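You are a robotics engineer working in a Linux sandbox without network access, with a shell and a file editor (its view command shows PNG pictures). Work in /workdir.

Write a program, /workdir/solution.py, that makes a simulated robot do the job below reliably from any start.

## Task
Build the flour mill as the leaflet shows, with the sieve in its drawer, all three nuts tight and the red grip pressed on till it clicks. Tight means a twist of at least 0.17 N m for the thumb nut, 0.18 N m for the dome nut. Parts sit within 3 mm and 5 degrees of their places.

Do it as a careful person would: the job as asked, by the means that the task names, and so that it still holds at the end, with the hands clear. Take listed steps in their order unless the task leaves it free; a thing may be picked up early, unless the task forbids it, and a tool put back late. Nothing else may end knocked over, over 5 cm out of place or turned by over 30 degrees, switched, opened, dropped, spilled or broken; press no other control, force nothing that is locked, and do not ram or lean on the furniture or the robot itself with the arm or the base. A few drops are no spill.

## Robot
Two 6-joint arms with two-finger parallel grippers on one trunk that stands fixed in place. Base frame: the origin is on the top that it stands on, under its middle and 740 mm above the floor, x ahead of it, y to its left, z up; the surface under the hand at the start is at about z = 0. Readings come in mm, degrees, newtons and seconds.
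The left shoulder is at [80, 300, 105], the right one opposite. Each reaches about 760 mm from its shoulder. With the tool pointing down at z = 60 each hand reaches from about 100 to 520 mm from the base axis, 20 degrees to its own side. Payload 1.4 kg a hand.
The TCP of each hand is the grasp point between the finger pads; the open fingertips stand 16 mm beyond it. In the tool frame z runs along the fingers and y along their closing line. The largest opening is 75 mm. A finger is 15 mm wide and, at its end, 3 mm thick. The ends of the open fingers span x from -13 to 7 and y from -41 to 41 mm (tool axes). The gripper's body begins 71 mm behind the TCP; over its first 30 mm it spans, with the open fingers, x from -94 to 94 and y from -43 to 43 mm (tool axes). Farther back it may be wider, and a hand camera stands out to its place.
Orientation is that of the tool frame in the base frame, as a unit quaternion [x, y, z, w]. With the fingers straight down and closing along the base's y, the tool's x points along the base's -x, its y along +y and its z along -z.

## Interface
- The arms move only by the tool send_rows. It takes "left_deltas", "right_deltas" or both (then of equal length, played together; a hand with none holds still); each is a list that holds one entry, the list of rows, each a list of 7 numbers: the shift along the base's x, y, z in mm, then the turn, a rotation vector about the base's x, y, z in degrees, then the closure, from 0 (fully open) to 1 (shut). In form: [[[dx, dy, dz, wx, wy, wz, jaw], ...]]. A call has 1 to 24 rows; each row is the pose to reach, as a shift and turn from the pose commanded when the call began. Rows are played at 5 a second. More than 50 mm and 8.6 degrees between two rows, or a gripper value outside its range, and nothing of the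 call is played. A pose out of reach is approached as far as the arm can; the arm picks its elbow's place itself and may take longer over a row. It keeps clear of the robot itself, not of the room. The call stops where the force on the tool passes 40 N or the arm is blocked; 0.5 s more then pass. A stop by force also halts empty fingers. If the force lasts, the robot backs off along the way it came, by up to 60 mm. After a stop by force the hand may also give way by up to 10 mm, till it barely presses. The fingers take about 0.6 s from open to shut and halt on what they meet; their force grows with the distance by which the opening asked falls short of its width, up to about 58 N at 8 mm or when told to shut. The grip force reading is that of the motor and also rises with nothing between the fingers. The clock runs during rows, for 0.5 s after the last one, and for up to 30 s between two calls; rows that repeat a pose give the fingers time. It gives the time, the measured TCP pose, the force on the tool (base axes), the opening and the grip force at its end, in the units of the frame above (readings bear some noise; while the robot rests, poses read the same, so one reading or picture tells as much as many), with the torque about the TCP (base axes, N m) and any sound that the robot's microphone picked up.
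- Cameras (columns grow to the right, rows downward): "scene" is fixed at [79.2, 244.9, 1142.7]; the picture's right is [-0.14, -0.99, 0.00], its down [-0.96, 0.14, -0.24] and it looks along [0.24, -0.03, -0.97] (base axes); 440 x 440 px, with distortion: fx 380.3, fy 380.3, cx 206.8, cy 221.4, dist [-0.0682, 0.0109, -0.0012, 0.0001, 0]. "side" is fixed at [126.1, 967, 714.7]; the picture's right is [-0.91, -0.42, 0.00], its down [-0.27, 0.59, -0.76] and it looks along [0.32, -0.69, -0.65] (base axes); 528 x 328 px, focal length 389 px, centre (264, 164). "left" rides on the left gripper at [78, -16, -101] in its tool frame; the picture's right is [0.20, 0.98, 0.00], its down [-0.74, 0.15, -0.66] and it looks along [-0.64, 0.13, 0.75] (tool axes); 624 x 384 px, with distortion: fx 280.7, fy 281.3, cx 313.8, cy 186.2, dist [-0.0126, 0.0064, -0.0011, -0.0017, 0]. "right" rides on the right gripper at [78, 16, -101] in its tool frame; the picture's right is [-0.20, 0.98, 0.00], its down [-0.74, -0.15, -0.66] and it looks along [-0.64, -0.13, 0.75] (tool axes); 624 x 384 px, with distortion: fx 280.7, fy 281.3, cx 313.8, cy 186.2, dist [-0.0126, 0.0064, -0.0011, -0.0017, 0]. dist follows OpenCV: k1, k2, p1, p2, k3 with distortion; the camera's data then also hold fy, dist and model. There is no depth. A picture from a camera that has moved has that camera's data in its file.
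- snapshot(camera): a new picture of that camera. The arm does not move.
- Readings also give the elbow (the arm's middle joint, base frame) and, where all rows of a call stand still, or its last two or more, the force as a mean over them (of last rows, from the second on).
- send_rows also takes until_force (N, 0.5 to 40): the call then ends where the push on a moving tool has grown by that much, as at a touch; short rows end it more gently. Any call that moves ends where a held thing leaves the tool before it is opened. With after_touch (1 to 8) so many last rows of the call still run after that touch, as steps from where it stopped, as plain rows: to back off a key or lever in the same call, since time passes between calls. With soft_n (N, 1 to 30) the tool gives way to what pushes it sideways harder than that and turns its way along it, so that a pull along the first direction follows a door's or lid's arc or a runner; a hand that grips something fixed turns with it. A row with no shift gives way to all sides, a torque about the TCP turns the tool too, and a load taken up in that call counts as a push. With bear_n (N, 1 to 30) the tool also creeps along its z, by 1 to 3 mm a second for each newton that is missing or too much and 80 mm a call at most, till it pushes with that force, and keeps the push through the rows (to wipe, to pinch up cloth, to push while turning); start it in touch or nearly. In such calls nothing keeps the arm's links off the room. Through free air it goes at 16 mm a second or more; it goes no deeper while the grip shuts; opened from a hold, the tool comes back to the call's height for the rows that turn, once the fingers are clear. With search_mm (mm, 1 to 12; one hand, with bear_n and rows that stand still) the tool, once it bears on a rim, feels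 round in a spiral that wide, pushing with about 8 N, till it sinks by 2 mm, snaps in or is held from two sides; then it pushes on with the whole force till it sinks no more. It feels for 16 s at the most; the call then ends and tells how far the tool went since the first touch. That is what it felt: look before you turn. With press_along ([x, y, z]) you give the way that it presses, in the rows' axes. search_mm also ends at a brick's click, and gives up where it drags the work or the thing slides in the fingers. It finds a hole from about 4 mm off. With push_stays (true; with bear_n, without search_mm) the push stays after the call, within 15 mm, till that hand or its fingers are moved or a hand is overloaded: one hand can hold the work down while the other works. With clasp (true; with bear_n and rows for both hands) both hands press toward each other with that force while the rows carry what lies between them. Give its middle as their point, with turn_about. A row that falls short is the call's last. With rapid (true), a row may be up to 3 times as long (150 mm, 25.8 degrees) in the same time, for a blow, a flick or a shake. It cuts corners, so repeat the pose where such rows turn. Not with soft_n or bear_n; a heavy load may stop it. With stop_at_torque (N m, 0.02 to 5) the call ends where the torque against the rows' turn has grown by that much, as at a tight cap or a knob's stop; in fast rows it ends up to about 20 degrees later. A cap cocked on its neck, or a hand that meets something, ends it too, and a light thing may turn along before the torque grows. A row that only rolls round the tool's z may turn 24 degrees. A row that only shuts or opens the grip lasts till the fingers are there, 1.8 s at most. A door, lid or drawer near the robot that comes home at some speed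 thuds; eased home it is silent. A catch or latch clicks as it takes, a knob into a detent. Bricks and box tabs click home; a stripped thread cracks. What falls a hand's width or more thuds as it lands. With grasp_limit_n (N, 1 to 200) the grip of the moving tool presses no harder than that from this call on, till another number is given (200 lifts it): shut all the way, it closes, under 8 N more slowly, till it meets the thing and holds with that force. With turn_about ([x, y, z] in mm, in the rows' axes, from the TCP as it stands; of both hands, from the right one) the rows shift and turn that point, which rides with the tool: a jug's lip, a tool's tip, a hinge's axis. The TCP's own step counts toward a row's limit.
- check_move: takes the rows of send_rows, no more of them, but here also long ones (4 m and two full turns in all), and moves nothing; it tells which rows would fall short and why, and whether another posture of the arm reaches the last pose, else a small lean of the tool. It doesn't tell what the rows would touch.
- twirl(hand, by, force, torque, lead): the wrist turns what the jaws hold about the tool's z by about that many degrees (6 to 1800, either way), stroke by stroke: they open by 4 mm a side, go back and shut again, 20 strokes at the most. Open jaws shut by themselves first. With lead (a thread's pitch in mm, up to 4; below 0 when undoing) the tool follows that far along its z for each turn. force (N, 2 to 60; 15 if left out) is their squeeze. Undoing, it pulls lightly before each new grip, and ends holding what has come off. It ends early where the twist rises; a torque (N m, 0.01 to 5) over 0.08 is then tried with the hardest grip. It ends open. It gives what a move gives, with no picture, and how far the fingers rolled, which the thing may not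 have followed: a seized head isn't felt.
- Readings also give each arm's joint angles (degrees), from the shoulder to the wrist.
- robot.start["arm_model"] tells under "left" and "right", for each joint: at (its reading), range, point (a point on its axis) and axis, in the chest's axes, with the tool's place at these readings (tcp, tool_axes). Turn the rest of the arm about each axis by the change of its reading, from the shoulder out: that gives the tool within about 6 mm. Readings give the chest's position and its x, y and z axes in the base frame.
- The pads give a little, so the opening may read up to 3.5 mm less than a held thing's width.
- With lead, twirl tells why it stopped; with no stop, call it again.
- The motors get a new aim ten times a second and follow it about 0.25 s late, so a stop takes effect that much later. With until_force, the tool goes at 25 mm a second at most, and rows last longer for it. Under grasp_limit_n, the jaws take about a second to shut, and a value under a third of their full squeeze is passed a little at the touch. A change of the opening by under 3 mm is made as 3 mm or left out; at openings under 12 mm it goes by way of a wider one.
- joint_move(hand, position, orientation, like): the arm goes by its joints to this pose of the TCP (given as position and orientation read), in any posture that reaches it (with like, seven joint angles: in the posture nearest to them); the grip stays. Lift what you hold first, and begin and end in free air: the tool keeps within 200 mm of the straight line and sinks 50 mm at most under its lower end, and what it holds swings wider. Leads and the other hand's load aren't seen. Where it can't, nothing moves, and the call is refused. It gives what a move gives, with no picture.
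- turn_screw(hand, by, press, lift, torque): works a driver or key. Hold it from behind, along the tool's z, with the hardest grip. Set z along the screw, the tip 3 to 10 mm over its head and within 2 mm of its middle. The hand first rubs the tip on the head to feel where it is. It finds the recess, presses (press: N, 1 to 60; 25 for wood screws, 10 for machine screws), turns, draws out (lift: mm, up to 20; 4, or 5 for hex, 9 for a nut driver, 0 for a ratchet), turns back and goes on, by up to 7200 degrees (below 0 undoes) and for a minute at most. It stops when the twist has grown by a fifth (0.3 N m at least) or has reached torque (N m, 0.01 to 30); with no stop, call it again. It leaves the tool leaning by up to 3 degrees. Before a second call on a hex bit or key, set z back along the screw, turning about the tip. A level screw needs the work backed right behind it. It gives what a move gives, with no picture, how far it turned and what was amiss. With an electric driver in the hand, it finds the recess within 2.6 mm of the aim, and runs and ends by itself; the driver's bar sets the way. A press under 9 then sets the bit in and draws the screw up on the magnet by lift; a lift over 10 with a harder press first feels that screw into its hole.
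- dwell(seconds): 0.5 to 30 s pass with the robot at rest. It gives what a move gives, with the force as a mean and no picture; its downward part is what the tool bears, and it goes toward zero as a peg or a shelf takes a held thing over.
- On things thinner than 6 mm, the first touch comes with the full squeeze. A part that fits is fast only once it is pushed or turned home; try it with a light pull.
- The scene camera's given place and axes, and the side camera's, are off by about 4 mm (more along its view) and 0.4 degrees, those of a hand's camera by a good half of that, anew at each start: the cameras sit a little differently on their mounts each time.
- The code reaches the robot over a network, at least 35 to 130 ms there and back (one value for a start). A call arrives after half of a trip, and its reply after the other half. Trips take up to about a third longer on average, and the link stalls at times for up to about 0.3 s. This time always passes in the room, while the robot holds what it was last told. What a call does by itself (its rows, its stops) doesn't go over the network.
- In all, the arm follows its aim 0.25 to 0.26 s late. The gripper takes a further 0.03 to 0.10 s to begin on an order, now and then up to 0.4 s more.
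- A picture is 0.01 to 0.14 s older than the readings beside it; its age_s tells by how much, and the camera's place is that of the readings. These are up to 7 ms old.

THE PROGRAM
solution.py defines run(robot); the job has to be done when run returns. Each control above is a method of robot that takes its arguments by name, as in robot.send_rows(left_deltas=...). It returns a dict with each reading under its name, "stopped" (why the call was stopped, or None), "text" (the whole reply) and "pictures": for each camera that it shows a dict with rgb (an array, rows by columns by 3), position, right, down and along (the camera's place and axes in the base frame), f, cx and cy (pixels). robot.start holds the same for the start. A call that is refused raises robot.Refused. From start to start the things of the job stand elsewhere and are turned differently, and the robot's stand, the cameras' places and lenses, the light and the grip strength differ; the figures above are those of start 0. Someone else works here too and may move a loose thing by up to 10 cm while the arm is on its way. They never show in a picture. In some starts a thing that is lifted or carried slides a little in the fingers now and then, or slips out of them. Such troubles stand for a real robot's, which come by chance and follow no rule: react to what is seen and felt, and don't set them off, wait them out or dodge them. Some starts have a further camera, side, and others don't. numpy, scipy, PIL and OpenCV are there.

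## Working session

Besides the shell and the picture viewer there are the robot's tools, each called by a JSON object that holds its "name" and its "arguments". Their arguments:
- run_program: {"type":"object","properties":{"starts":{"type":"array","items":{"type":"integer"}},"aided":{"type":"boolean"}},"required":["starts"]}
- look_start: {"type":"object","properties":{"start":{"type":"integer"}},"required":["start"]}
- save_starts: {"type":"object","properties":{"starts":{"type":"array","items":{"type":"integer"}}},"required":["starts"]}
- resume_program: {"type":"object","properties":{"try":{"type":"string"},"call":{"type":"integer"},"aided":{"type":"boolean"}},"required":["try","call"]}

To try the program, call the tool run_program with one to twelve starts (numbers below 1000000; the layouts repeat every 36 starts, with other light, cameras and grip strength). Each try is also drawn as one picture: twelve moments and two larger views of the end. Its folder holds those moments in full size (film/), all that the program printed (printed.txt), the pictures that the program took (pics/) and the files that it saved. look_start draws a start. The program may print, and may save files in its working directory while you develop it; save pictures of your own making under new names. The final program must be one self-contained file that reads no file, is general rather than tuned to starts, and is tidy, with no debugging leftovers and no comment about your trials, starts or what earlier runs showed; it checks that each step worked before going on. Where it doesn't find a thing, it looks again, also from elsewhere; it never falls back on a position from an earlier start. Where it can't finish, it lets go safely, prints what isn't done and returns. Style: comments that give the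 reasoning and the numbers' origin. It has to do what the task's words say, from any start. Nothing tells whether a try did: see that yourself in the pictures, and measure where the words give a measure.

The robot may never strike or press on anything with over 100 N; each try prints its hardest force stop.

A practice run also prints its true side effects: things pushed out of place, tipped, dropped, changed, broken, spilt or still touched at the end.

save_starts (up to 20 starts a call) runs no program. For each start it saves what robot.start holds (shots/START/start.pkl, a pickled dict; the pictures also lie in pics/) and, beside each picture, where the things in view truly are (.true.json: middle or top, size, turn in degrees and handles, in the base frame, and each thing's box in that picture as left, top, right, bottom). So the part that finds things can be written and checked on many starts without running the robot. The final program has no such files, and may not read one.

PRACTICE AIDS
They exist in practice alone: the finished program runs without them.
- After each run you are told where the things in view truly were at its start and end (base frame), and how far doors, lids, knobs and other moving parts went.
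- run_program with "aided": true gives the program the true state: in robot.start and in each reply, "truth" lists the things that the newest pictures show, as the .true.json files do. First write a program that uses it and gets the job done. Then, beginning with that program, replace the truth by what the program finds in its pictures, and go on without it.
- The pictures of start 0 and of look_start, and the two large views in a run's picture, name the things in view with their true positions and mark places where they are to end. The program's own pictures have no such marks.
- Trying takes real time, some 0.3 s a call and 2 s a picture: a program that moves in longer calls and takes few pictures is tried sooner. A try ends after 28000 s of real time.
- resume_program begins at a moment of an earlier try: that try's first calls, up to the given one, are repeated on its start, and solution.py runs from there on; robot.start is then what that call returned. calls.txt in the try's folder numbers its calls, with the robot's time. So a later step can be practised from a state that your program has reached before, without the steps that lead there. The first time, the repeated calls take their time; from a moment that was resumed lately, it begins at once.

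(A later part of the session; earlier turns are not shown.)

{"name": "run_program", "arguments": {"starts": [3,15,20,35,72,76,79,81,90], "aided": true}}

```text
start 3: the program ran to its end; ended at 1430 s after 896 calls; force stops 0; side effects: none; picture: runs/054_start3/film.png
truly, at the start (base frame, mm): mill case middle [390.0, 73.0, 85.0], turned -93.0 degrees; flour drawer middle [217.0, 225.0, 24.0], turned 98.0 degrees; flour sieve middle [416.0, 240.0, 10.0], turned 166.0 degrees; mill shaft middle [447.0, -56.0, 72.0], turned -92.0 degrees; grinding cone middle [451.0, -261.0, 13.0], turned 145.0 degrees; grinding ring middle [246.0, -44.0, 14.0], turned -176.0 degrees; mill hopper middle [462.0, -148.0, 23.0], turned -92.0 degrees; pillar middle [335.0, -52.0, 41.0], turned -92.0 degrees; pillar middle [391.0, -54.0, 41.0], turned -92.0 degrees; bridge bar middle [349.0, 363.0, 5.0], turned 155.0 degrees; bearing bush middle [147.0, 38.0, 9.0], turned 139.0 degrees; copper spacer middle [368.0, -171.0, 5.0], turned 21.0 degrees; crank middle [598.0, 385.0, 12.0], turned -180.0 degrees; thumb nut middle [309.0, -139.0, 6.0], turned -102.0 degrees; thumb nut middle [497.0, 65.0, 6.0], turned -1.0 degrees; dome nut middle [230.0, 48.0, 12.0], turned 121.0 degrees
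truly, at the end (base frame, mm): mill case middle [375.0, 87.0, 85.0], turned -78.0 degrees; flour drawer middle [355.0, 81.0, 36.0], turned -78.0 degrees; flour sieve middle [366.0, 85.0, 46.0], turned 102.0 degrees; mill shaft middle [375.0, 86.0, 133.0], turned -86.0 degrees; grinding cone middle [375.0, 86.0, 100.0], turned -136.0 degrees; grinding ring middle [376.0, 87.0, 88.0], turned -104.0 degrees; mill hopper middle [376.0, 87.0, 117.0], turned -93.0 degrees; pillar middle [387.0, 32.0, 110.0], turned -63.0 degrees; pillar middle [363.0, 141.0, 110.0], turned -123.0 degrees; bridge bar middle [375.0, 87.0, 151.0], turned 102.0 degrees; bearing bush middle [375.0, 86.0, 156.0], turned 177.0 degrees; copper spacer middle [375.0, 86.0, 172.0], turned 69.0 degrees; crank middle [384.0, 45.0, 188.0], turned -78.0 degrees; thumb nut middle [387.0, 32.0, 162.0], turned -99.0 degrees; thumb nut middle [363.0, 141.0, 162.0], turned 27.0 degrees; dome nut middle [375.0, 85.0, 200.0], turned 93.0 degrees

start 15: the program ran to its end; ended at 961 s after 560 calls; force stops 0; side effects: none; picture: runs/054_start15/film.png
truly, at the start (base frame, mm): mill case middle [338.0, 54.0, 85.0], turned 64.0 degrees; flour drawer middle [260.0, 240.0, 24.0], turned -88.0 degrees; flour sieve middle [460.0, 215.0, 10.0], turned -90.0 degrees; mill shaft middle [475.0, -136.0, 72.0], turned -100.0 degrees; grinding cone middle [164.0, -26.0, 13.0], turned 163.0 degrees; grinding ring middle [243.0, -136.0, 14.0], turned 80.0 degrees; mill hopper middle [477.0, -278.0, 23.0], turned -16.0 degrees; pillar middle [364.0, -117.0, 41.0], turned -100.0 degrees; pillar middle [420.0, -126.0, 41.0], turned -100.0 degrees; bridge bar middle [313.0, 349.0, 5.0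], turned -14.0 degrees; bearing bush middle [180.0, 79.0, 9.0], turned -1.0 degrees; copper spacer middle [158.0, 132.0, 5.0], turned 164.0 degrees; crank middle [473.0, 295.0, 12.0], turned -7.0 degrees; thumb nut middle [165.0, -185.0, 6.0], turned -167.0 degrees; thumb nut middle [141.0, -281.0, 6.0], turned 106.0 degrees; dome nut middle [572.0, -290.0, 12.0], turned 84.0 degrees
truly, at the end (base frame, mm): mill case middle [320.0, 54.0, 85.0], turned 170.0 degrees; flour drawer middle [324.0, 74.0, 36.0], turned 170.0 degrees; flour sieve middle [322.0, 64.0, 46.0], turned 170.0 degrees; mill shaft middle [320.0, 54.0, 132.0], turned -100.0 degrees; grinding cone middle [320.0, 54.0, 100.0], turned 152.0 degrees; grinding ring middle [320.0, 54.0, 88.0], turned 39.0 degrees; mill hopper middle [320.0, 55.0, 117.0], turned 35.0 degrees; pillar middle [265.0, 65.0, 110.0], turned -85.0 degrees; pillar middle [375.0, 45.0, 110.0], turned -119.0 degrees; bridge bar middle [320.0, 55.0, 151.0], turned -10.0 degrees; bearing bush middle [180.0, 79.0, 9.0], turned -1.0 degrees; copper spacer middle [158.0, 132.0, 5.0], turned 164.0 degrees; crank middle [473.0, 295.0, 12.0], turned -7.0 degrees; thumb nut middle [265.0, 64.0, 162.0], turned -168.0 degrees; thumb nut middle [141.0, -281.0, 6.0], turned 106.0 degrees; dome nut middle [572.0, -290.0, 12.0], turned 84.0 degrees
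Trying again: the sieve does not go on.
Trying again: the case is not where it was.
Trying again: the thumb nut seems to lie where neither hand gets at it.
Trying again: the thumb nut seems to lie where neither hand gets at it.
Trying again: the left arm was stopped on its way: left hand out of reach, approached as far as the arm can.
Trying again: the left arm was stopped on its way: left hand out of reach, approached as far as the arm can.
Trying again: the left arm was stopped on its way: left hand out of reach, approached as far as the arm can.
Trying again: the left arm was stopped on its way: left hand out of reach, approached as far as the arm can.
Trying again: the left arm was stopped on its way: left hand out of reach, approached as far as the arm can.
Trying again: the left arm was stopped on its way: left hand out of reach, approached as far as the arm can.

start 20: the program ran to its end; ended at 1404 s after 875 calls; force stops 0; side effects: none; picture: runs/054_start20/film.png
truly, at the start (base frame, mm): mill case middle [405.0, 347.0, 85.0], turned -103.0 degrees; flour drawer middle [196.0, 438.0, 24.0], turned 111.0 degrees; flour sieve middle [459.0, 549.0, 10.0], turned -89.0 degrees; mill shaft middle [457.0, 210.0, 72.0], turned -91.0 degrees; grinding cone middle [251.0, 140.0, 13.0], turned 167.0 degrees; grinding ring middle [247.0, 257.0, 14.0], turned -61.0 degrees; mill hopper middle [426.0, 66.0, 23.0], turned -99.0 degrees; pillar middle [345.0, 212.0, 41.0], turned -91.0 degrees; pillar middle [401.0, 211.0, 41.0], turned -91.0 degrees; bridge bar middle [176.0, 608.0, 5.0], turned -36.0 degrees; bearing bush middle [336.0, 511.0, 9.0], turned 74.0 degrees; copper spacer middle [598.0, 66.0, 5.0], turned -167.0 degrees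; crank middle [620.0, 624.0, 12.0], turned 128.0 degrees; thumb nut middle [112.0, 197.0, 6.0], turned 77.0 degrees; thumb nut middle [319.0, 85.0, 6.0], turned 107.0 degrees; dome nut middle [237.0, 54.0, 12.0], turned 67.0 degrees
truly, at the end (base frame, mm): mill case middle [355.0, 358.0, 85.0], turned -124.0 degrees; flour drawer middle [338.0, 370.0, 36.0], turned -124.0 degrees; flour sieve middle [349.0, 364.0, 46.0], turned 56.0 degrees; mill shaft middle [354.0, 358.0, 133.0], turned -79.0 degrees; grinding cone middle [355.0, 359.0, 100.0], turned -161.0 degrees; grinding ring middle [355.0, 358.0, 88.0], turned -141.0 degrees; mill hopper middle [356.0, 358.0, 117.0], turned -42.0 degrees; pillar middle [324.0, 312.0, 110.0], turned -64.0 degrees; pillar middle [386.0, 405.0, 110.0], turned -34.0 degrees; bridge bar middle [355.0, 358.0, 151.0], turned -124.0 degrees; bearing bush middle [354.0, 358.0, 156.0], turned 71.0 degrees; copper spacer middle [353.0, 358.0, 172.0], turned -152.0 degrees; crank middle [330.0, 323.0, 188.0], turned -126.0 degrees; thumb nut middle [386.0, 405.0, 162.0], turned 76.0 degrees; thumb nut middle [324.0, 312.0, 162.0], turned 127.0 degrees; dome nut middle [353.0, 357.0, 200.0], turned 45.0 degrees
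Trying again: the left arm was stopped on its way: left hand out of reach, approached as far as the arm can.
Trying again: the fingers met something over the thumb nut.
Trying again: the crank has slipped out of the fingers.

start 35: the program ran to its end; ended at 1335 s after 844 calls; force stops 0; side effects: none; picture: runs/054_start35/film.png
truly, at the start (base frame, mm): mill case middle [346.0, 290.0, 85.0], turned -94.0 degrees; flour drawer middle [159.0, 463.0, 24.0], turned -110.0 degrees; flour sieve middle [327.0, 453.0, 10.0], turned -99.0 degrees; mill shaft middle [349.0, 120.0, 72.0], turned -88.0 degrees; grinding cone middle [277.0, -54.0, 13.0], turned 92.0 degrees; grinding ring middle [31.0, 95.0, 14.0], turned 179.0 degrees; mill hopper middle [368.0, -3.0, 23.0], turned -111.0 degrees; pillar middle [237.0, 116.0, 41.0], turned -88.0 degrees; pillar middle [293.0, 118.0, 41.0], turned -88.0 degrees; bridge bar middle [248.0, 615.0, 5.0], turned -22.0 degrees; bearing bush middle [125.0, 108.0, 9.0], turned -43.0 degrees; copper spacer middle [187.0, 205.0, 5.0], turned -64.0 degrees; crank middle [438.0, 576.0, 12.0], turned 42.0 degrees; thumb nut middle [199.0, 338.0, 6.0], turned 177.0 degrees; thumb nut middle [88.0, 181.0, 6.0], turned 135.0 degrees; dome nut middle [188.0, 52.0, 12.0], turned 50.0 degrees
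truly, at the end (base frame, mm): mill case middle [365.0, 290.0, 85.0], turned -137.0 degrees; flour drawer middle [351.0, 305.0, 36.0], turned -137.0 degrees; flour sieve middle [359.0, 297.0, 46.0], turned -137.0 degrees; mill shaft middle [364.0, 290.0, 133.0], turned 109.0 degrees; grinding cone middle [365.0, 290.0, 100.0], turned -105.0 degrees; grinding ring middle [365.0, 290.0, 88.0], turned -169.0 degrees; mill hopper middle [365.0, 291.0, 117.0], turned -67.0 degrees; pillar middle [324.0, 252.0, 110.0], turned -66.0 degrees; pillar middle [406.0, 328.0, 110.0], turned -56.0 degrees; bridge bar middle [364.0, 290.0, 151.0], turned 44.0 degrees; bearing bush middle [364.0, 290.0, 156.0], turned 59.0 degrees; copper spacer middle [362.0, 290.0, 172.0], turned 78.0 degrees; crank middle [332.0, 262.0, 188.0], turned -138.0 degrees; thumb nut middle [406.0, 329.0, 162.0], turned 58.0 degrees; thumb nut middle [324.0, 252.0, 162.0], turned 80.0 degrees; dome nut middle [362.0, 289.0, 200.0], turned -151.0 degrees

start 72: the program ran to its end; ended at 1419 s after 915 calls; force stops 0; side effects: none; picture: runs/054_start72/film.png
truly, at the start (base frame, mm): mill case middle [398.0, 226.0, 85.0], turned -91.0 degrees; flour drawer middle [185.0, 432.0, 24.0], turned 13.0 degrees; flour sieve middle [353.0, 386.0, 10.0], turned 175.0 degrees; mill shaft middle [480.0, 94.0, 72.0], turned -89.0 degrees; grinding cone middle [227.0, 244.0, 13.0], turned 120.0 degrees; grinding ring middle [264.0, 83.0, 14.0], turned 20.0 degrees; mill hopper middle [476.0, -16.0, 23.0], turned -91.0 degrees; pillar middle [368.0, 91.0, 41.0], turned -89.0 degrees; pillar middle [424.0, 93.0, 41.0], turned -89.0 degrees; bridge bar middle [390.0, 584.0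, 5.0], turned 3.0 degrees; bearing bush middle [154.0, 114.0, 9.0], turned 124.0 degrees; copper spacer middle [450.0, -101.0, 5.0], turned -49.0 degrees; crank middle [607.0, 546.0, 12.0], turned 104.0 degrees; thumb nut middle [309.0, 2.0, 6.0], turned -82.0 degrees; thumb nut middle [372.0, -57.0, 6.0], turned -23.0 degrees; dome nut middle [208.0, -104.0, 12.0], turned -16.0 degrees
truly, at the end (base frame, mm): mill case middle [390.0, 246.0, 85.0], turned -145.0 degrees; flour drawer middle [379.0, 264.0, 36.0], turned -145.0 degrees; flour sieve middle [385.0, 254.0, 46.0], turned 35.0 degrees; mill shaft middle [389.0, 246.0, 133.0], turned -164.0 degrees; grinding cone middle [389.0, 246.0, 100.0], turned 57.0 degrees; grinding ring middle [390.0, 246.0, 88.0], turned 8.0 degrees; mill hopper middle [390.0, 245.0, 117.0], turned -71.0 degrees; pillar middle [343.0, 215.0, 110.0], turned -40.0 degrees; pillar middle [436.0, 279.0, 110.0], turned -87.0 degrees; bridge bar middle [389.0, 246.0, 151.0], turned 35.0 degrees; bearing bush middle [389.0, 246.0, 156.0], turned -130.0 degrees; copper spacer middle [388.0, 246.0, 172.0], turned -77.0 degrees; crank middle [354.0, 221.0, 188.0], turned -144.0 degrees; thumb nut middle [344.0, 214.0, 162.0], turned -59.0 degrees; thumb nut middle [436.0, 278.0, 162.0], turned -11.0 degrees; dome nut middle [388.0, 245.0, 200.0], turned -94.0 degrees
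Trying again: the sieve does not go on.
Trying again: the sieve is not down.
Trying again: the drawer is not where it was.

start 76: the program ran to its end; ended at 382 s after 247 calls; force stops 0; side effects: ml sieve is still touched; picture: runs/054_start76/film.png
truly, at the start (base frame, mm): mill case middle [429.0, 138.0, 85.0], turned -87.0 degrees; flour drawer middle [223.0, 237.0, 24.0], turned 109.0 degrees; flour sieve middle [370.0, 323.0, 10.0], turned -178.0 degrees; mill shaft middle [484.0, -1.0, 72.0], turned -87.0 degrees; grinding cone middle [244.0, -26.0, 13.0], turned -117.0 degrees; grinding ring middle [337.0, -122.0, 14.0], turned 51.0 degrees; mill hopper middle [461.0, -114.0, 23.0], turned -103.0 degrees; pillar middle [373.0, -7.0, 41.0], turned -87.0 degrees; pillar middle [429.0, -4.0, 41.0], turned -87.0 degrees; bridge bar middle [196.0, 426.0, 5.0], turned -35.0 degrees; bearing bush middle [388.0, -211.0, 9.0], turned -68.0 degrees; copper spacer middle [107.0, -127.0, 5.0], turned -11.0 degrees; crank middle [539.0, 401.0, 12.0], turned 70.0 degrees; thumb nut middle [246.0, 119.0, 6.0], turned -50.0 degrees; thumb nut middle [183.0, -198.0, 6.0], turned 136.0 degrees; dome nut middle [477.0, -212.0, 12.0], turned 77.0 degrees
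truly, at the end (base frame, mm): mill case middle [429.0, 138.0, 85.0], turned -87.0 degrees; flour drawer middle [223.0, 237.0, 24.0], turned 109.0 degrees; flour sieve middle [211.0, 234.0, 73.0], turned 108.0 degrees; mill shaft middle [484.0, -1.0, 72.0], turned -87.0 degrees; grinding cone middle [244.0, -26.0, 13.0], turned -117.0 degrees; grinding ring middle [337.0, -122.0, 14.0], turned 51.0 degrees; mill hopper middle [461.0, -114.0, 23.0], turned -103.0 degrees; pillar middle [373.0, -7.0, 41.0], turned -87.0 degrees; pillar middle [429.0, -4.0, 41.0], turned -87.0 degrees; bridge bar middle [196.0, 426.0, 5.0], turned -35.0 degrees; bearing bush middle [388.0, -211.0, 9.0], turned -68.0 degrees; copper spacer middle [107.0, -127.0, 5.0], turned -11.0 degrees; crank middle [539.0, 401.0, 12.0], turned 70.0 degrees; thumb nut middle [246.0, 119.0, 6.0], turned -50.0 degrees; thumb nut middle [183.0, -198.0, 6.0], turned 136.0 degrees; dome nut middle [477.0, -212.0, 12.0], turned 77.0 degrees
Trying again: the sieve does not go on.
Trying again: the sieve does not go on.
Trying again: the sieve does not go on.
Trying again: the sieve does not go on.
Trying again: the left arm was stopped on its way: left hand out of reach, approached as far as the arm can.
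Trying again: the sieve does not go on.
Trying again: the sieve does not go on.
Trying again: the sieve does not go on.

start 79: the program ran to its end; ended at 1842 s after 1113 calls; force stops 0; side effects: ml dome is still touched; picture: runs/054_start79/film.png
truly, at the start (base frame, mm): mill case middle [406.0, 38.0, 85.0], turned -97.0 degrees; flour drawer middle [262.0, 231.0, 24.0], turned -100.0 degrees; flour sieve middle [417.0, 266.0, 10.0], turned -93.0 degrees; mill shaft middle [449.0, -111.0, 72.0], turned -95.0 degrees; grinding cone middle [272.0, 19.0, 13.0], turned 114.0 degrees; grinding ring middle [156.0, -209.0, 14.0], turned -112.0 degrees; mill hopper middle [588.0, -270.0, 23.0], turned -3.0 degrees; pillar middle [337.0, -101.0, 41.0], turned -95.0 degrees; pillar middle [393.0, -106.0, 41.0], turned -95.0 degrees; bridge bar middle [407.0, 374.0, 5.0], turned 1.0 degrees; bearing bush middle [154.0, -1.0, 9.0], turned -161.0 degrees; copper spacer middle [210.0, -113.0, 5.0], turned 82.0 degrees; crank middle [601.0, 335.0, 12.0], turned 86.0 degrees; thumb nut middle [388.0, -237.0, 6.0], turned -94.0 degrees; thumb nut middle [271.0, -157.0, 6.0], turned -155.0 degrees; dome nut middle [212.0, 56.0, 12.0], turned -37.0 degrees
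truly, at the end (base frame, mm): mill case middle [392.0, 59.0, 85.0], turned -166.0 degrees; flour drawer middle [388.0, 79.0, 36.0], turned -166.0 degrees; flour sieve middle [390.0, 68.0, 46.0], turned -166.0 degrees; mill shaft middle [391.0, 59.0, 133.0], turned 10.0 degrees; grinding cone middle [392.0, 59.0, 100.0], turned -145.0 degrees; grinding ring middle [392.0, 58.0, 88.0], turned -99.0 degrees; mill hopper middle [392.0, 58.0, 117.0], turned 45.0 degrees; pillar middle [337.0, 45.0, 110.0], turned -97.0 degrees; pillar middle [446.0, 72.0, 110.0], turned -110.0 degrees; bridge bar middle [392.0, 59.0, 151.0], turned 13.0 degrees; bearing bush middle [391.0, 59.0, 156.0], turned -122.0 degrees; copper spacer middle [390.0, 59.0, 172.0], turned -139.0 degrees; crank middle [348.0, 62.0, 188.0], turned 176.0 degrees; thumb nut middle [446.0, 72.0, 162.0], turned -92.0 degrees; thumb nut middle [338.0, 45.0, 162.0], turned -159.0 degrees; dome nut middle [390.0, 60.0, 200.0], turned 10.0 degrees
Trying again: the sieve is not where it was.
Trying again: the sieve does not go on.
Trying again: the drawer is not where it was.
Trying again: the grip does not go on.
Trying again: the grip does not go on.
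Trying again: out of reach.
Trying again: out of reach.
Trying again: out of reach.
Trying again: out of reach.
Trying again: out of reach.
Trying again: out of reach.
Trying again: out of reach.
Trying again: out of reach.

start 81: the program ran to its end; ended at 1479 s after 897 calls; force stops 0; side effects: none; picture: runs/054_start81/film.png
truly, at the start (base frame, mm): mill case middle [416.0, 40.0, 85.0], turned -101.0 degrees; flour drawer middle [197.0, 226.0, 24.0], turned 175.0 degrees; flour sieve middle [342.0, 238.0, 10.0], turned -28.0 degrees; mill shaft middle [473.0, -106.0, 72.0], turned -86.0 degrees; grinding cone middle [207.0, 77.0, 13.0], turned 136.0 degrees; grinding ring middle [314.0, -223.0, 14.0], turned -106.0 degrees; mill hopper middle [493.0, -241.0, 23.0], turned -1.0 degrees; pillar middle [361.0, -114.0, 41.0], turned -86.0 degrees; pillar middle [417.0, -110.0, 41.0], turned -86.0 degrees; bridge bar middle [415.0, 353.0, 5.0], turned -180.0 degrees; bearing bush middle [275.0, -75.0, 9.0], turned 1.0 degrees; copper spacer middle [252.0, 18.0, 5.0], turned 162.0 degrees; crank middle [567.0, 356.0, 12.0], turned 178.0 degrees; thumb nut middle [231.0, -156.0, 6.0], turned -3.0 degrees; thumb nut middle [274.0, -310.0, 6.0], turned -167.0 degrees; dome nut middle [207.0, -59.0, 12.0], turned 10.0 degrees
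truly, at the end (base frame, mm): mill case middle [382.0, 41.0, 85.0], turned -174.0 degrees; flour drawer middle [381.0, 62.0, 36.0], turned -174.0 degrees; flour sieve middle [382.0, 51.0, 46.0], turned 6.0 degrees; mill shaft middle [381.0, 41.0, 133.0], turned 124.0 degrees; grinding cone middle [382.0, 41.0, 100.0], turned 26.0 degrees; grinding ring middle [382.0, 41.0, 88.0], turned -146.0 degrees; mill hopper middle [382.0, 41.0, 117.0], turned 37.0 degrees; pillar middle [327.0, 35.0, 110.0], turned -55.0 degrees; pillar middle [438.0, 48.0, 110.0], turned -123.0 degrees; bridge bar middle [382.0, 41.0, 151.0], turned -174.0 degrees; bearing bush middle [381.0, 41.0, 156.0], turned 22.0 degrees; copper spacer middle [380.0, 42.0, 172.0], turned 99.0 degrees; crank middle [339.0, 35.0, 188.0], turned -172.0 degrees; thumb nut middle [327.0, 35.0, 162.0], turned 14.0 degrees; thumb nut middle [438.0, 47.0, 162.0], turned -133.0 degrees; dome nut middle [380.0, 41.0, 200.0], turned -140.0 degrees
Trying again: no room to turn the dome nut.
Trying again: no room to turn the dome nut.
Trying again: no room to turn the dome nut.
Trying again: no room to turn the dome nut.
Trying again: no room to turn the dome nut.
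Trying again: no room to turn the dome nut.
Trying again: no room for the hand.

start 90: the program ran to its end; ended at 1598 s after 964 calls; force stops 0; side effects: none; picture: runs/054_start90/film.png
truly, at the start (base frame, mm): mill case middle [154.0, 128.0, 85.0], turned 119.0 degrees; flour drawer middle [204.0, 339.0, 24.0], turned -96.0 degrees; flour sieve middle [359.0, 356.0, 10.0], turned -20.0 degrees; mill shaft middle [423.0, -6.0, 72.0], turned -83.0 degrees; grinding cone middle [416.0, 238.0, 13.0], turned -53.0 degrees; grinding ring middle [430.0, 96.0, 14.0], turned -91.0 degrees; mill hopper middle [551.0, -145.0, 23.0], turned -64.0 degrees; pillar middle [311.0, -19.0, 41.0], turned -83.0 degrees; pillar middle [367.0, -12.0, 41.0], turned -83.0 degrees; bridge bar middle [269.0, 475.0, 5.0], turned -4.0 degrees; bearing bush middle [258.0, -128.0, 9.0], turned 23.0 degrees; copper spacer middle [112.0, -154.0, 5.0], turned 150.0 degrees; crank middle [531.0, 458.0, 12.0], turned -160.0 degrees; thumb nut middle [242.0, -37.0, 6.0], turned 124.0 degrees; thumb nut middle [181.0, -65.0, 6.0], turned 65.0 degrees; dome nut middle [396.0, 165.0, 12.0], turned 92.0 degrees
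truly, at the end (base frame, mm): mill case middle [312.0, 133.0, 85.0], turned 177.0 degrees; flour drawer middle [315.0, 154.0, 36.0], turned 177.0 degrees; flour sieve middle [314.0, 142.0, 46.0], turned 177.0 degrees; mill shaft middle [312.0, 133.0, 133.0], turned 21.0 degrees; grinding cone middle [312.0, 133.0, 100.0], turned 9.0 degrees; grinding ring middle [312.0, 133.0, 88.0], turned -19.0 degrees; mill hopper middle [312.0, 134.0, 117.0], turned -20.0 degrees; pillar middle [256.0, 136.0, 110.0], turned -62.0 degrees; pillar middle [368.0, 130.0, 110.0], turned -79.0 degrees; bridge bar middle [312.0, 133.0, 151.0], turned -3.0 degrees; bearing bush middle [312.0, 133.0, 156.0], turned 72.0 degrees; copper spacer middle [311.0, 133.0, 172.0], turned -40.0 degrees; crank middle [270.0, 135.0, 188.0], turned 177.0 degrees; thumb nut middle [256.0, 136.0, 162.0], turned 120.0 degrees; thumb nut middle [368.0, 130.0, 162.0], turned 72.0 degrees; dome nut middle [311.0, 134.0, 200.0], turned 96.0 degrees
Trying again: the dome nut is not where it was.
```

```bash
cd /workdir; for s in 15 76 79 81 72 20; do echo "##### $s"; grep -E "TROUBLE|^    in|GAVE|CRASH|BUILT|leant" runs/054_start$s/log.txt | cut -c1-210 | head -32; done
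```

```text
##### 15
  * TROUBLE the sieve does not go on
    in fit_part bring lower | truth: 
  * TROUBLE the case is not where it was
    in fit_drawer make_site shift_case | truth: case at [325.0, 57.0, 85.0] y147.0 t0
  * TROUBLE the thumb nut seems to lie where neither hand gets at it
    in fit_part bring fetch relay | truth: thumb nut rel(56,-0,156) y22 t0; thumb nut at [141.0, -281.0, 6.0] y106.0 t0
  * TROUBLE the thumb nut seems to lie where neither hand gets at it
    in fit_part bring fetch relay | truth: thumb nut rel(56,-0,156) y22 t0; thumb nut at [141.0, -281.0, 6.0] y106.0 t0
  * TROUBLE the left arm was stopped on its way: left hand out of reach, approached as far as the arm can
    in fit_part bring fetch relay pick take_hold reach_for travel go | truth: 
  * TROUBLE the left arm was stopped on its way: left hand out of reach, approached as far as the arm can
    in fit_part bring fetch relay pick take_hold reach_for travel go | truth: 
  * TROUBLE the left arm was stopped on its way: left hand out of reach, approached as far as the arm can
    in fit_part bring fetch relay pick take_hold reach_for travel go | truth: 
  * TROUBLE the left arm was stopped on its way: left hand out of reach, approached as far as the arm can
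    in fit_part bring fetch relay pick take_hold reach_for travel go | truth: 
  * TROUBLE the left arm was stopped on its way: left hand out of reach, approached as far as the arm can
    in fit_part bring fetch relay pick take_hold reach_for travel go | truth: 
  * TROUBLE the left arm was stopped on its way: left hand out of reach, approached as far as the arm can
    in fit_part bring fetch relay pick take_hold reach_for travel go | truth: 
GAVE UP the left arm was stopped on its way: left hand out of reach, approached as far as the arm can in insist fit_part bring fetch relay pick take_hold reach_for travel go
##### 76
  * TROUBLE the sieve does not go on
    in fit_part bring lower | truth: 
  * TROUBLE the sieve does not go on
    in fit_part bring lower | truth: 
  * TROUBLE the sieve does not go on
    in fit_part bring lower | truth: 
  * TROUBLE the sieve does not go on
    in fit_part bring lower | truth: 
  * TROUBLE the left arm was stopped on its way: left hand out of reach, approached as far as the arm can
    in fit_part bring lower travel go | truth: 
  * TROUBLE the sieve does not go on
    in fit_part bring lower | truth: 
  * TROUBLE the sieve does not go on
    in fit_part bring lower | truth: 
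  * TROUBLE the sieve does not go on
    in fit_part bring lower | truth: 
GAVE UP the sieve does not go on in insist fit_part bring lower
##### 79
  * TROUBLE the sieve is not where it was
    in fit_part bring fetch pick take_hold reach_for | truth: sieve at [402.0, 211.0, 10.0] y-79.0 t0
  * TROUBLE the sieve does not go on
    in fit_part bring lower | truth: 
  * TROUBLE the drawer is not where it was
    in fit_part bring lower peek | truth: drawer at [263.0, 231.0, 24.0] y-102.0 t0
  * TROUBLE the grip does not go on
    in fit_grip bring lower | truth: 
  * TROUBLE the grip does not go on
    in fit_grip bring lower | truth: 
  * TROUBLE out of reach
    in point_crank twist aim_for reachable | truth: 
  * TROUBLE out of reach
    in point_crank twist aim_for reachable | truth: 
  * TROUBLE out of reach
    in point_crank twist aim_for reachable | truth: 
  * TROUBLE out of reach
    in point_crank twist aim_for reachable | truth: 
  * TROUBLE out of reach
    in point_crank twist aim_for reachable | truth: 
  * TROUBLE out of reach
    in point_crank twist aim_for reachable | truth: 
  * TROUBLE out of reach
    in point_crank twist aim_for reachable | truth: 
  * TROUBLE out of reach
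    in point_crank twist aim_for reachable | truth: 
GAVE UP out of reach in insist point_crank twist aim_for reachable
##### 81
  * TROUBLE no room to turn the dome nut
    in point_crank __init__ | truth: 
  * TROUBLE no room to turn the dome nut
    in point_crank __init__ | truth: 
  * TROUBLE no room to turn the dome nut
    in point_crank __init__ | truth: 
  * TROUBLE no room to turn the dome nut
    in point_crank __init__ | truth: 
  * TROUBLE no room to turn the dome nut
    in point_crank __init__ | truth: 
  * TROUBLE no room to turn the dome nut
    in point_crank __init__ | truth: 
  * TROUBLE no room for the hand
    in point_crank approach travel go route | truth: 
BUILT
##### 72
  * TROUBLE the sieve does not go on
    in fit_part bring lower | truth: 
  * TROUBLE the sieve is not down
    in fit_part | truth: 
  * TROUBLE the drawer is not where it was
    in fit_part bring lower peek | truth: drawer at [185.0, 432.0, 24.0] y13.0 t0
BUILT
##### 20
  * TROUBLE the left arm was stopped on its way: left hand out of reach, approached as far as the arm can
    in fit_part bring fetch pick take_hold reach_for travel go | truth: 
  * TROUBLE the fingers met something over the thumb nut
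    in fit_part bring fetch relay pick take_hold reach_for | truth: 
  * TROUBLE the crank has slipped out of the fingers
    in fit_crank fit_part bring fetch pick withdraw move glide send | truth: crank at [244.0, 580.0, 12.0] y63.0 t0
BUILT
```

```bash
cd /workdir; python3 dev/short.py runs/054_start76/log.txt | awk '/=== 1 /,/=== 2 /' | cut -c1-200 | head -110
```

```text
=== 1 the sieve
 * way sieve 6.0 left 15 [(5.5)]
22 l1 d 0,0,0 got -0.3,0.3,-0.5 z238 w17.5 F0,0,0  
23 l23 d 214,-300,-154 r48/48 got 214,-300,-154 z83 w17.5 F6,2,1  
24 L case n832 e.67 f.57 s1 d1.5 | crank n99 e.75 f.59 s4 d1.5 | sieve n363 e.65 f.51 s6 d0.8
25 l5 d 0.8,-1,-38 got 1.3,-1,-35 z48 w17.5 F0,0,1 until_force:14 
26 L case n785 e.63 f.59 s1 d1.0 | sieve n413 e.60 f.55 s10 d1.3
27 l3 d -1.8,0.6,-19 got -1.8,0.6,-19 z29 w17.5 F0,0,0 until_force:14 
28 L crank n38 e.72 f.52 s2 d0.9 | sieve n424 e.59 f.49 s6 d0.9
29 l2 d -0.4,0.2,-5.5 got -1.1,-0.3,-6 z23 w17.5 F-1,0,1  
30 l1 d 0,0,0 got 0.3,0.3,-0.1 z23 w1.9c F1,0,1  
31 L sieve n377 e.62 f.49 s3 d0.9
32 l4 d 0.8,-0.3,32 got -1.7,-0.2,26 z49 w1.9c F-1,0,-1  
33 L sieve n372 e.70 f.43 s7 d1.6
34 l24 d -132,-27,34 r73/72 got -131,-28,39 z88 w1.9c F1,2,1  
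35 L drawer n276 e.54 f.35 s3 d0.9 | case n407 e.77 f.52 s2 d0.5 | sieve n371 e.64 f.40 s2 d0.4
36 l10 d -79,-18,0.5 got -76,-18,0.1 z88 w1.9c F1,0,0  
37 L drawer n383 e.56 f.30 s2 d0.8 | case n664 e.73 f.50 s1 d0.9 | sieve n371 e.73 f.47 s0 d0.5
38 l2 d -1.1,1.5,-6.9 got 0,0,0 z88 w1.9c F2,0,0  ["left hand out of reach, approached as far as the arm can: row 1 (row 1: the arm would meet the robot's body; short by 7.0 mm and 0.0 degrees)"]
39 l2 d -1.2,1.1,-6.9 got -0.1,0,0 z88 w1.9c F0,0,-1  ["left hand out of reach, approached as far as the arm can: row 1 (row 1: the arm would meet the robot's body; short by 7.0 mm and 0.0 degrees)"]
40 l3 d -1.2,1,-12 got 0,0,0 z88 w1.9c F0,1,0  ["left hand out of reach, approached as far as the arm can: row 1 (row 1: the arm would meet the robot's body; short by 6.0 mm and 0.0 degrees)"]
41 l3 d -1.2,1,-12 got 0,0,0 z88 w1.9c F0,1,1  ["left hand out of reach, approached as far as the arm can: row 1 (row 1: the arm would meet the robot's body; short by 6.0 mm and 0.0 degrees)"]
42 l3 d -1.2,1,-12 got 0,0,0 z88 w1.9c F1,1,0  ["left hand out of reach, approached as far as the arm can: row 1 (row 1: the arm would meet the robot's body; short by 6.0 mm and 0.0 degrees)"]
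43 l3 d -1.2,1,-12 got 0,0,-0.1 z88 w1.9c F1,0,-1  ["left hand out of reach, approached as far as the arm can: row 1 (row 1: the arm would meet the robot's body; short by 6.0 mm and 0.0 degrees)"]
44 l3 d -1.2,1,-12 got -0.1,0,0 z88 w1.9c F1,0,-1  ["left hand out of reach, approached as far as the arm can: row 1 (row 1: the arm would meet the robot's body; short by 6.0 mm and 0.0 degrees)"]
45 l3 d -1.1,1,-12 got 0,0,0 z88 w1.9c F1,1,-1  ["left hand out of reach, approached as far as the arm can: row 1 (row 1: the arm would meet the robot's body; short by 6.0 mm and 0.0 degrees)"]
46 l3 d -1.1,1,-12 got 0,0,0 z88 w1.9c F0,0,0  ["left hand out of reach, approached as far as the arm can: row 1 (row 1: the arm would meet the robot's body; short by 6.0 mm and 0.0 degrees)"]
47 l3 d -1.1,1,-12 got 0,0,0 z88 w1.9c F1,1,-1  ["left hand out of reach, approached as far as the arm can: row 1 (row 1: the arm would meet the robot's body; short by 6.0 mm and 0.0 degrees)"]
48 l3 d -1.1,1,-12 got 0,0,0 z88 w1.9c F0,0,0  ["left hand out of reach, approached as far as the arm can: row 1 (row 1: the arm would meet the robot's body; short by 6.0 mm and 0.0 degrees)"]
49 l3 d -1.1,1,-12 got 0.1,0.2,-0.1 z88 w1.9c F0,1,-1  ["left hand out of reach, approached as far as the arm can: row 1 (row 1: the arm would meet the robot's body; short by 6.0 mm and 0.0 degrees)"]
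50 l3 d 0.1,-0.1,10 got -1.6,0.3,8 z96 w1.9c F0,0,-1  
51 l3 d -1.2,0.8,-11 got -0.5,0.7,-7.4 z88 w1.9c F1,-1,-1  
 * TROUBLE the sieve does not go on
 in fit_part bring lower | truth:
52 l10 d 78,17,-0.4 got 76,18,-2.5 z86 w1.9c F-1,0,-1  
53 L drawer n309 e.54 f.35 s1 d0.5 | case n381 e.76 f.50 s3 d0.9 | sieve n370 e.65 f.47 s0 d0.6
54 l10 d -78,-17,0.2 got -74,-19,2.3 z88 w1.9c F1,0,0  
55 L drawer n388 e.56 f.27 s1 d0.5 | case n663 e.74 f.51 s1 d0.9 | sieve n370 e.69 f.43 s1 d0.3
56 l2 d -1.2,0.9,-7.6 got -0.1,0,-0.1 z88 w1.9c F2,0,-1  ["left hand out of reach, approached as far as the arm can: row 1 (row 1: the arm would meet the robot's body; short by 8.0 mm and 0.0 degrees)
57 l2 d -1.2,0.6,-7.5 got 0,0,0 z88 w1.9c F0,1,-1  ["left hand out of reach, approached as far as the arm can: row 1 (row 1: the arm would meet the robot's body; short by 8.0 mm and 0.0 degrees)"]
58 l3 d -1.4,0.7,-13 got 0,0.1,0 z88 w1.9c F1,1,0  ["left hand out of reach, approached as far as the arm can: row 1 (row 1: the arm would meet the robot's body; short by 7.0 mm and 0.0 degrees)"]
59 l3 d -1.4,0.6,-13 got 0,0,0 z88 w1.9c F1,0,-1  ["left hand out of reach, approached as far as the arm can: row 1 (row 1: the arm would meet the robot's body; short by 6.0 mm and 0.0 degrees)"]
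60 l3 d -1.4,0.6,-13 got 0,0,0 z88 w1.9c F1,0,0  ["left hand out of reach, approached as far as the arm can: row 1 (row 1: the arm would meet the robot's body; short by 6.0 mm and 0.0 degrees)"]
61 l3 d -1.4,0.6,-13 got -0.1,0,0 z88 w1.9c F1,1,0  ["left hand out of reach, approached as far as the arm can: row 1 (row 1: the arm would meet the robot's body; short by 7.0 mm and 0.0 degrees)"]
62 l3 d -1.3,0.6,-13 got 0,0,-0.1 z88 w1.9c F0,0,0  ["left hand out of reach, approached as far as the arm can: row 1 (row 1: the arm would meet the robot's body; short by 7.0 mm and 0.0 degrees)"]
63 l3 d -1.3,0.6,-13 got 0,0,0 z88 w1.9c F1,0,0  ["left hand out of reach, approached as far as the arm can: row 1 (row 1: the arm would meet the robot's body; short by 6.0 mm and 0.0 degrees)"]
64 l3 d -1.3,0.6,-13 got 0,0,0 z88 w1.9c F1,0,0  ["left hand out of reach, approached as far as the arm can: row 1 (row 1: the arm would meet the robot's body; short by 6.0 mm and 0.0 degrees)"]
65 l3 d -1.3,0.6,-13 got 0,0,0 z88 w1.9c F1,1,0  ["left hand out of reach, approached as far as the arm can: row 1 (row 1: the arm would meet the robot's body; short by 6.0 mm and 0.0 degrees)"]
66 l3 d -1.3,0.6,-13 got -0.1,0,0 z88 w1.9c F1,1,-1  ["left hand out of reach, approached as far as the arm can: row 1 (row 1: the arm would meet the robot's body; short by 6.0 mm and 0.0 degrees)"]
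67 l3 d -1.2,0.6,-13 got 0,0,0 z88 w1.9c F1,1,0  ["left hand out of reach, approached as far as the arm can: row 1 (row 1: the arm would meet the robot's body; short by 7.0 mm and 0.0 degrees)"]
68 l3 d 0.1,-0.1,10 got -1.3,1.2,8 z96 w1.9c F-1,0,-1  
69 l3 d -1.2,0.6,-12 got 0.4,-0.6,-6.3 z90 w1.9c F1,1,0  ["left hand out of reach, approached as far as the arm can: row 3 (row 3: the arm would meet the robot's body; short by 3.0 mm and 0.0 degrees)
 * TROUBLE the sieve does not go on
 in fit_part bring lower | truth:
 * spot sieve left [390 340] 0 0.1 lean 0
70 l24 d 223,66,-36 r71/72 got 223,65,-36 z54 w1.9c F0,0,1  
71 L crank n109 e.76 f.62 s1 d0.9 | sieve n370 e.70 f.48 s1 d1.6
72 l5 d -0.3,-0.3,-24 got -0.5,0.7,-24 z30 w1.9c F1,0,0  
73 l3 d -0.5,-0.8,-4.7 got -0.1,-1.2,-4.9 z25 w1.9c F0,0,0  
74 l3 d 0,0,-5 got 0.3,-0.3,-1.4 z24 w1.9c F0,-1,2  
75 l2 d 1.1,0.1,4 got -0.1,-0.5,0.1 z24 w1.9c F1,0,-1  
76 l1 d 0,0,0 got 0,0.5,-0.2 z24 w16.0 F0,0,0  
77 l4 d 0.2,-0.4,45 got 0.5,0.6,42 z65 w16.0 F0,0,-1  
78 L crank n88 e.73 f.58 s0 d0.4 | sieve n397 e.64 f.50 s2 d2.0
 * way sieve 4.6 left 15 [(4.3)]
79 l1 d 0,0,0 got 0.1,0.1,0.7 z66 w19.0 F-1,0,-1  
80 l5 d 0.6,-1.1,15 got 1.2,-1.3,17 z83 w19.0 F2,-1,1  
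81 L crank n103 e.74 f.61 s2 d0.9 | sieve n357 e.68 f.53 s2 d0.7
82 l5 d -0.5,1.1,-38 got 0.2,0.8,-35 z48 w19.0 F-1,0,0 until_force:14 
83 L crank n62 e.72 f.57 s0 d0.1 | sieve n415 e.64 f.52 s1 d0.2
84 l3 d 0,-0.2,-19 got -0.2,0.8,-20 z28 w19.0 F3,0,2 until_force:14 
85 L crank n28 e.83 f.52 s0 d0.1 | sieve n430 e.59 f.55 s3 d0.3
86 l2 d -1,-1.1,-4.7 got -0.1,-1.1,-4 z24 w19.0 F-1,0,1  
87 l2 d -1.3,-0.4,-1.2 got -2.4,-0.5,-3.1 z21 w19.0 F1,0,0  
88 l2 d 1.2,0.1,2 got -0.4,0.2,-0.1 z21 w19.0 F-1,0,0  
89 l2 d 1.1,-0.1,1.5 got 2.2,-0.3,2.7 z24 w19.0 F-1,0,0  
90 l1 d 0,0,0 got 0.7,0,0.1 z24 w1.9c F0,0,0  
91 L sieve n384 e.60 f.50 s2 d0.8
92 l3 d 1.6,1.6,30 got -0.7,0.8,26 z50 w1.9c F0,-1,-1  
93 L sieve n378 e.71 f.44 s6 d1.4
94 l24 d -147,-47,33 r71/71 got -146,-46,37 z87 w1.9c F1,0,-1  
95 L drawer n284 e.53 f.27 s1 d0.6 | case n406 e.77 f.54 s1 d0.5 | sieve n377 e.65 f.41 s4 d0.4
96 l10 d -78,-20,1 got -76,-20,0.6 z88 w1.9c F0,0,-1  
97 L drawer n382 e.56 f.29 s1 d0.5 | case n674 e.73 f.51 s1 d0.8 | sieve n377 e.72 f.53 s1 d0.3
98 l2 d -1.5,0.1,-6.6 got 0,0,0 z88 w1.9c F0,0,0  ["left hand out of reach, approached as far as the arm can: row 1 (row 1: the arm would meet the robot's body; short by 7.0 mm and 0.0 degrees)"]
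99 l2 d -1.3,-0.4,-6.6 got 0,0,0 z88 w1.9c F0,0,-1  ["left hand out of reach, approached as far as the arm can: row 1 (row 1: the arm would meet the robot's body; short by 7.0 mm and 0.0 degrees)"]
100 l3 d -1.2,-0.2,-11 got 0,0,0 z88 w1.9c F0,2,0  ["left hand out of reach, approached as far as the arm can: row 1 (row 1: the arm would meet the robot's body; short by 5.0 mm and 0.0 degrees)"]
101 l3 d -1.2,-0.2,-11 got 0,0,0 z88 w1.9c F0,1,0  ["left hand out of reach, approached as far as the arm can: row 1 (row 1: the arm would meet the robot's body; short by 6.0 mm and 0.0 degrees)"]
102 l3 d -1.2,-0.2,-11 got 0,0,0 z88 w1.9c F0,0,-1  ["left hand out of reach, approached as far as the arm can: row 1 (row 1: the arm would meet the robot's body; short by 6.0 mm and 0.0 degrees)"]
103 l3 d -1.2,-0.2,-11 got 0,0,0 z88 w1.9c F0,0,-2  ["left hand out of reach, approached as far as the arm can: row 1 (row 1: the arm would meet the robot's body; short by 6.0 mm and 0.0 degrees)"]
104 l3 d -1.2,-0.2,-11 got 0,0,0 z88 w1.9c F0,2,0  ["left hand out of reach, approached as far as the arm can: row 1 (row 1: the arm would meet the robot's body; short by 6.0 mm and 0.0 degrees)"]
105 l3 d -1.2,-0.2,-11 got 0,0,0 z88 w1.9c F0,1,0  ["left hand out of reach, approached as far as the arm can: row 1 (row 1: the arm would meet the robot's body; short by 5.0 mm and 0.0 degrees)"]
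106 l3 d -1.2,-0.2,-11 got 0,0,0 z88 w1.9c F0,0,0  ["left hand out of reach, approached as far as the arm can: row 1 (row 1: the arm would meet the robot's body; short by 6.0 mm and 0.0 degrees)"]
107 l3 d -1.2,-0.2,-11 got 0,0,0 z88 w1.9c F0,0,-2  ["left hand out of reach, approached as far as the arm can: row 1 (row 1: the arm would meet the robot's body; short by 5.0 mm and 0.0 degrees)"]
108 l3 d -1.2,-0.2,-11 got 0,0,0 z88 w1.9c F-1,1,-1  ["left hand out of reach, approached as far as the arm can: row 1 (row 1: the arm would meet the robot's body; short by 6.0 mm and 0.0 degrees)"]
109 l3 d -1.2,-0.2,-11 got 0,0,0 z88 w1.9c F0,-1,-1  ["left hand out of reach, approached as far as the arm can: row 1 (row 1: the arm would meet the robot's body; short by 5.0 mm and 0.0 degrees)"]
110 l3 d 0.1,-0.1,10 got -0.8,0.8,8.6 z96 w1.9c F0,0,-1  
111 l3 d -1.2,-0.2,-10 got -0.6,0.2,-7.2 z89 w1.9c F0,0,0  
 * TROUBLE the sieve does not go on
 in fit_part bring lower | truth:
112 l10 d 78,19,-0.4 got 75,19,-3 z86 w1.9c F-1,-1,-1  
113 L drawer n302 e.54 f.34 s1 d0.7 | case n416 e.75 f.53 s3 d0.9 | sieve n377 e.64 f.49 s0 d0.3
114 l10 d -78,-19,0.6 got -74,-21,2.5 z89 w1.9c F1,0,0  
115 L drawer n368 e.56 f.28 s1 d0.5 | case n684 e.73 f.50 s1 d0.8 | sieve n378 e.73 f.53 s0 d0.1
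116 l2 d -1,1.4,-7.1 got 0,0,0 z89 w1.9c F0,0,-1  ["left hand out of reach, approached as far as the arm can: row 1 (row 1: the arm would meet the robot's body; short by 8.0 mm and 0.0 degrees)"]
117 l2 d -0.9,1,-7.1 got 0,0,-0.1 z88 w1.9c F2,1,0  ["left hand out of reach, approached as far as the arm can: row 1 (row 1: the arm would meet the robot's body; short by 8.0 mm and 0.0 degrees)"]
118 l3 d -1,1,-12 got -0.1,0,0 z88 w1.9c F1,0,0  ["left hand out of reach, approached as far as the arm can: row 1 (row 1: the arm would meet the robot's body; short by 6.0 mm and 0.0 degrees)"]
119 l3 d -0.9,1,-12 got 0,0,0 z88 w1.9c F2,1,0  ["left hand out of reach, approached as far as the arm can: row 1 (row 1: the arm would meet the robot's body; short by 6.0 mm and 0.0 degrees)"]
120 l3 d -0.9,1,-12 got 0,0.1,0 z88 w1.9c F0,1,0  ["left hand out of reach, approached as far as the arm can: row 1 (row 1: the arm would meet the robot's body; short by 6.0 mm and 0.0 degrees)"]
121 l3 d -0.9,0.9,-12 got 0,0,0 z88 w1.9c F1,1,0  ["left hand out of reach, approached as far as the arm can: row 1 (row 1: the arm would meet the robot's body; short by 6.0 mm and 0.0 degrees)"]
```

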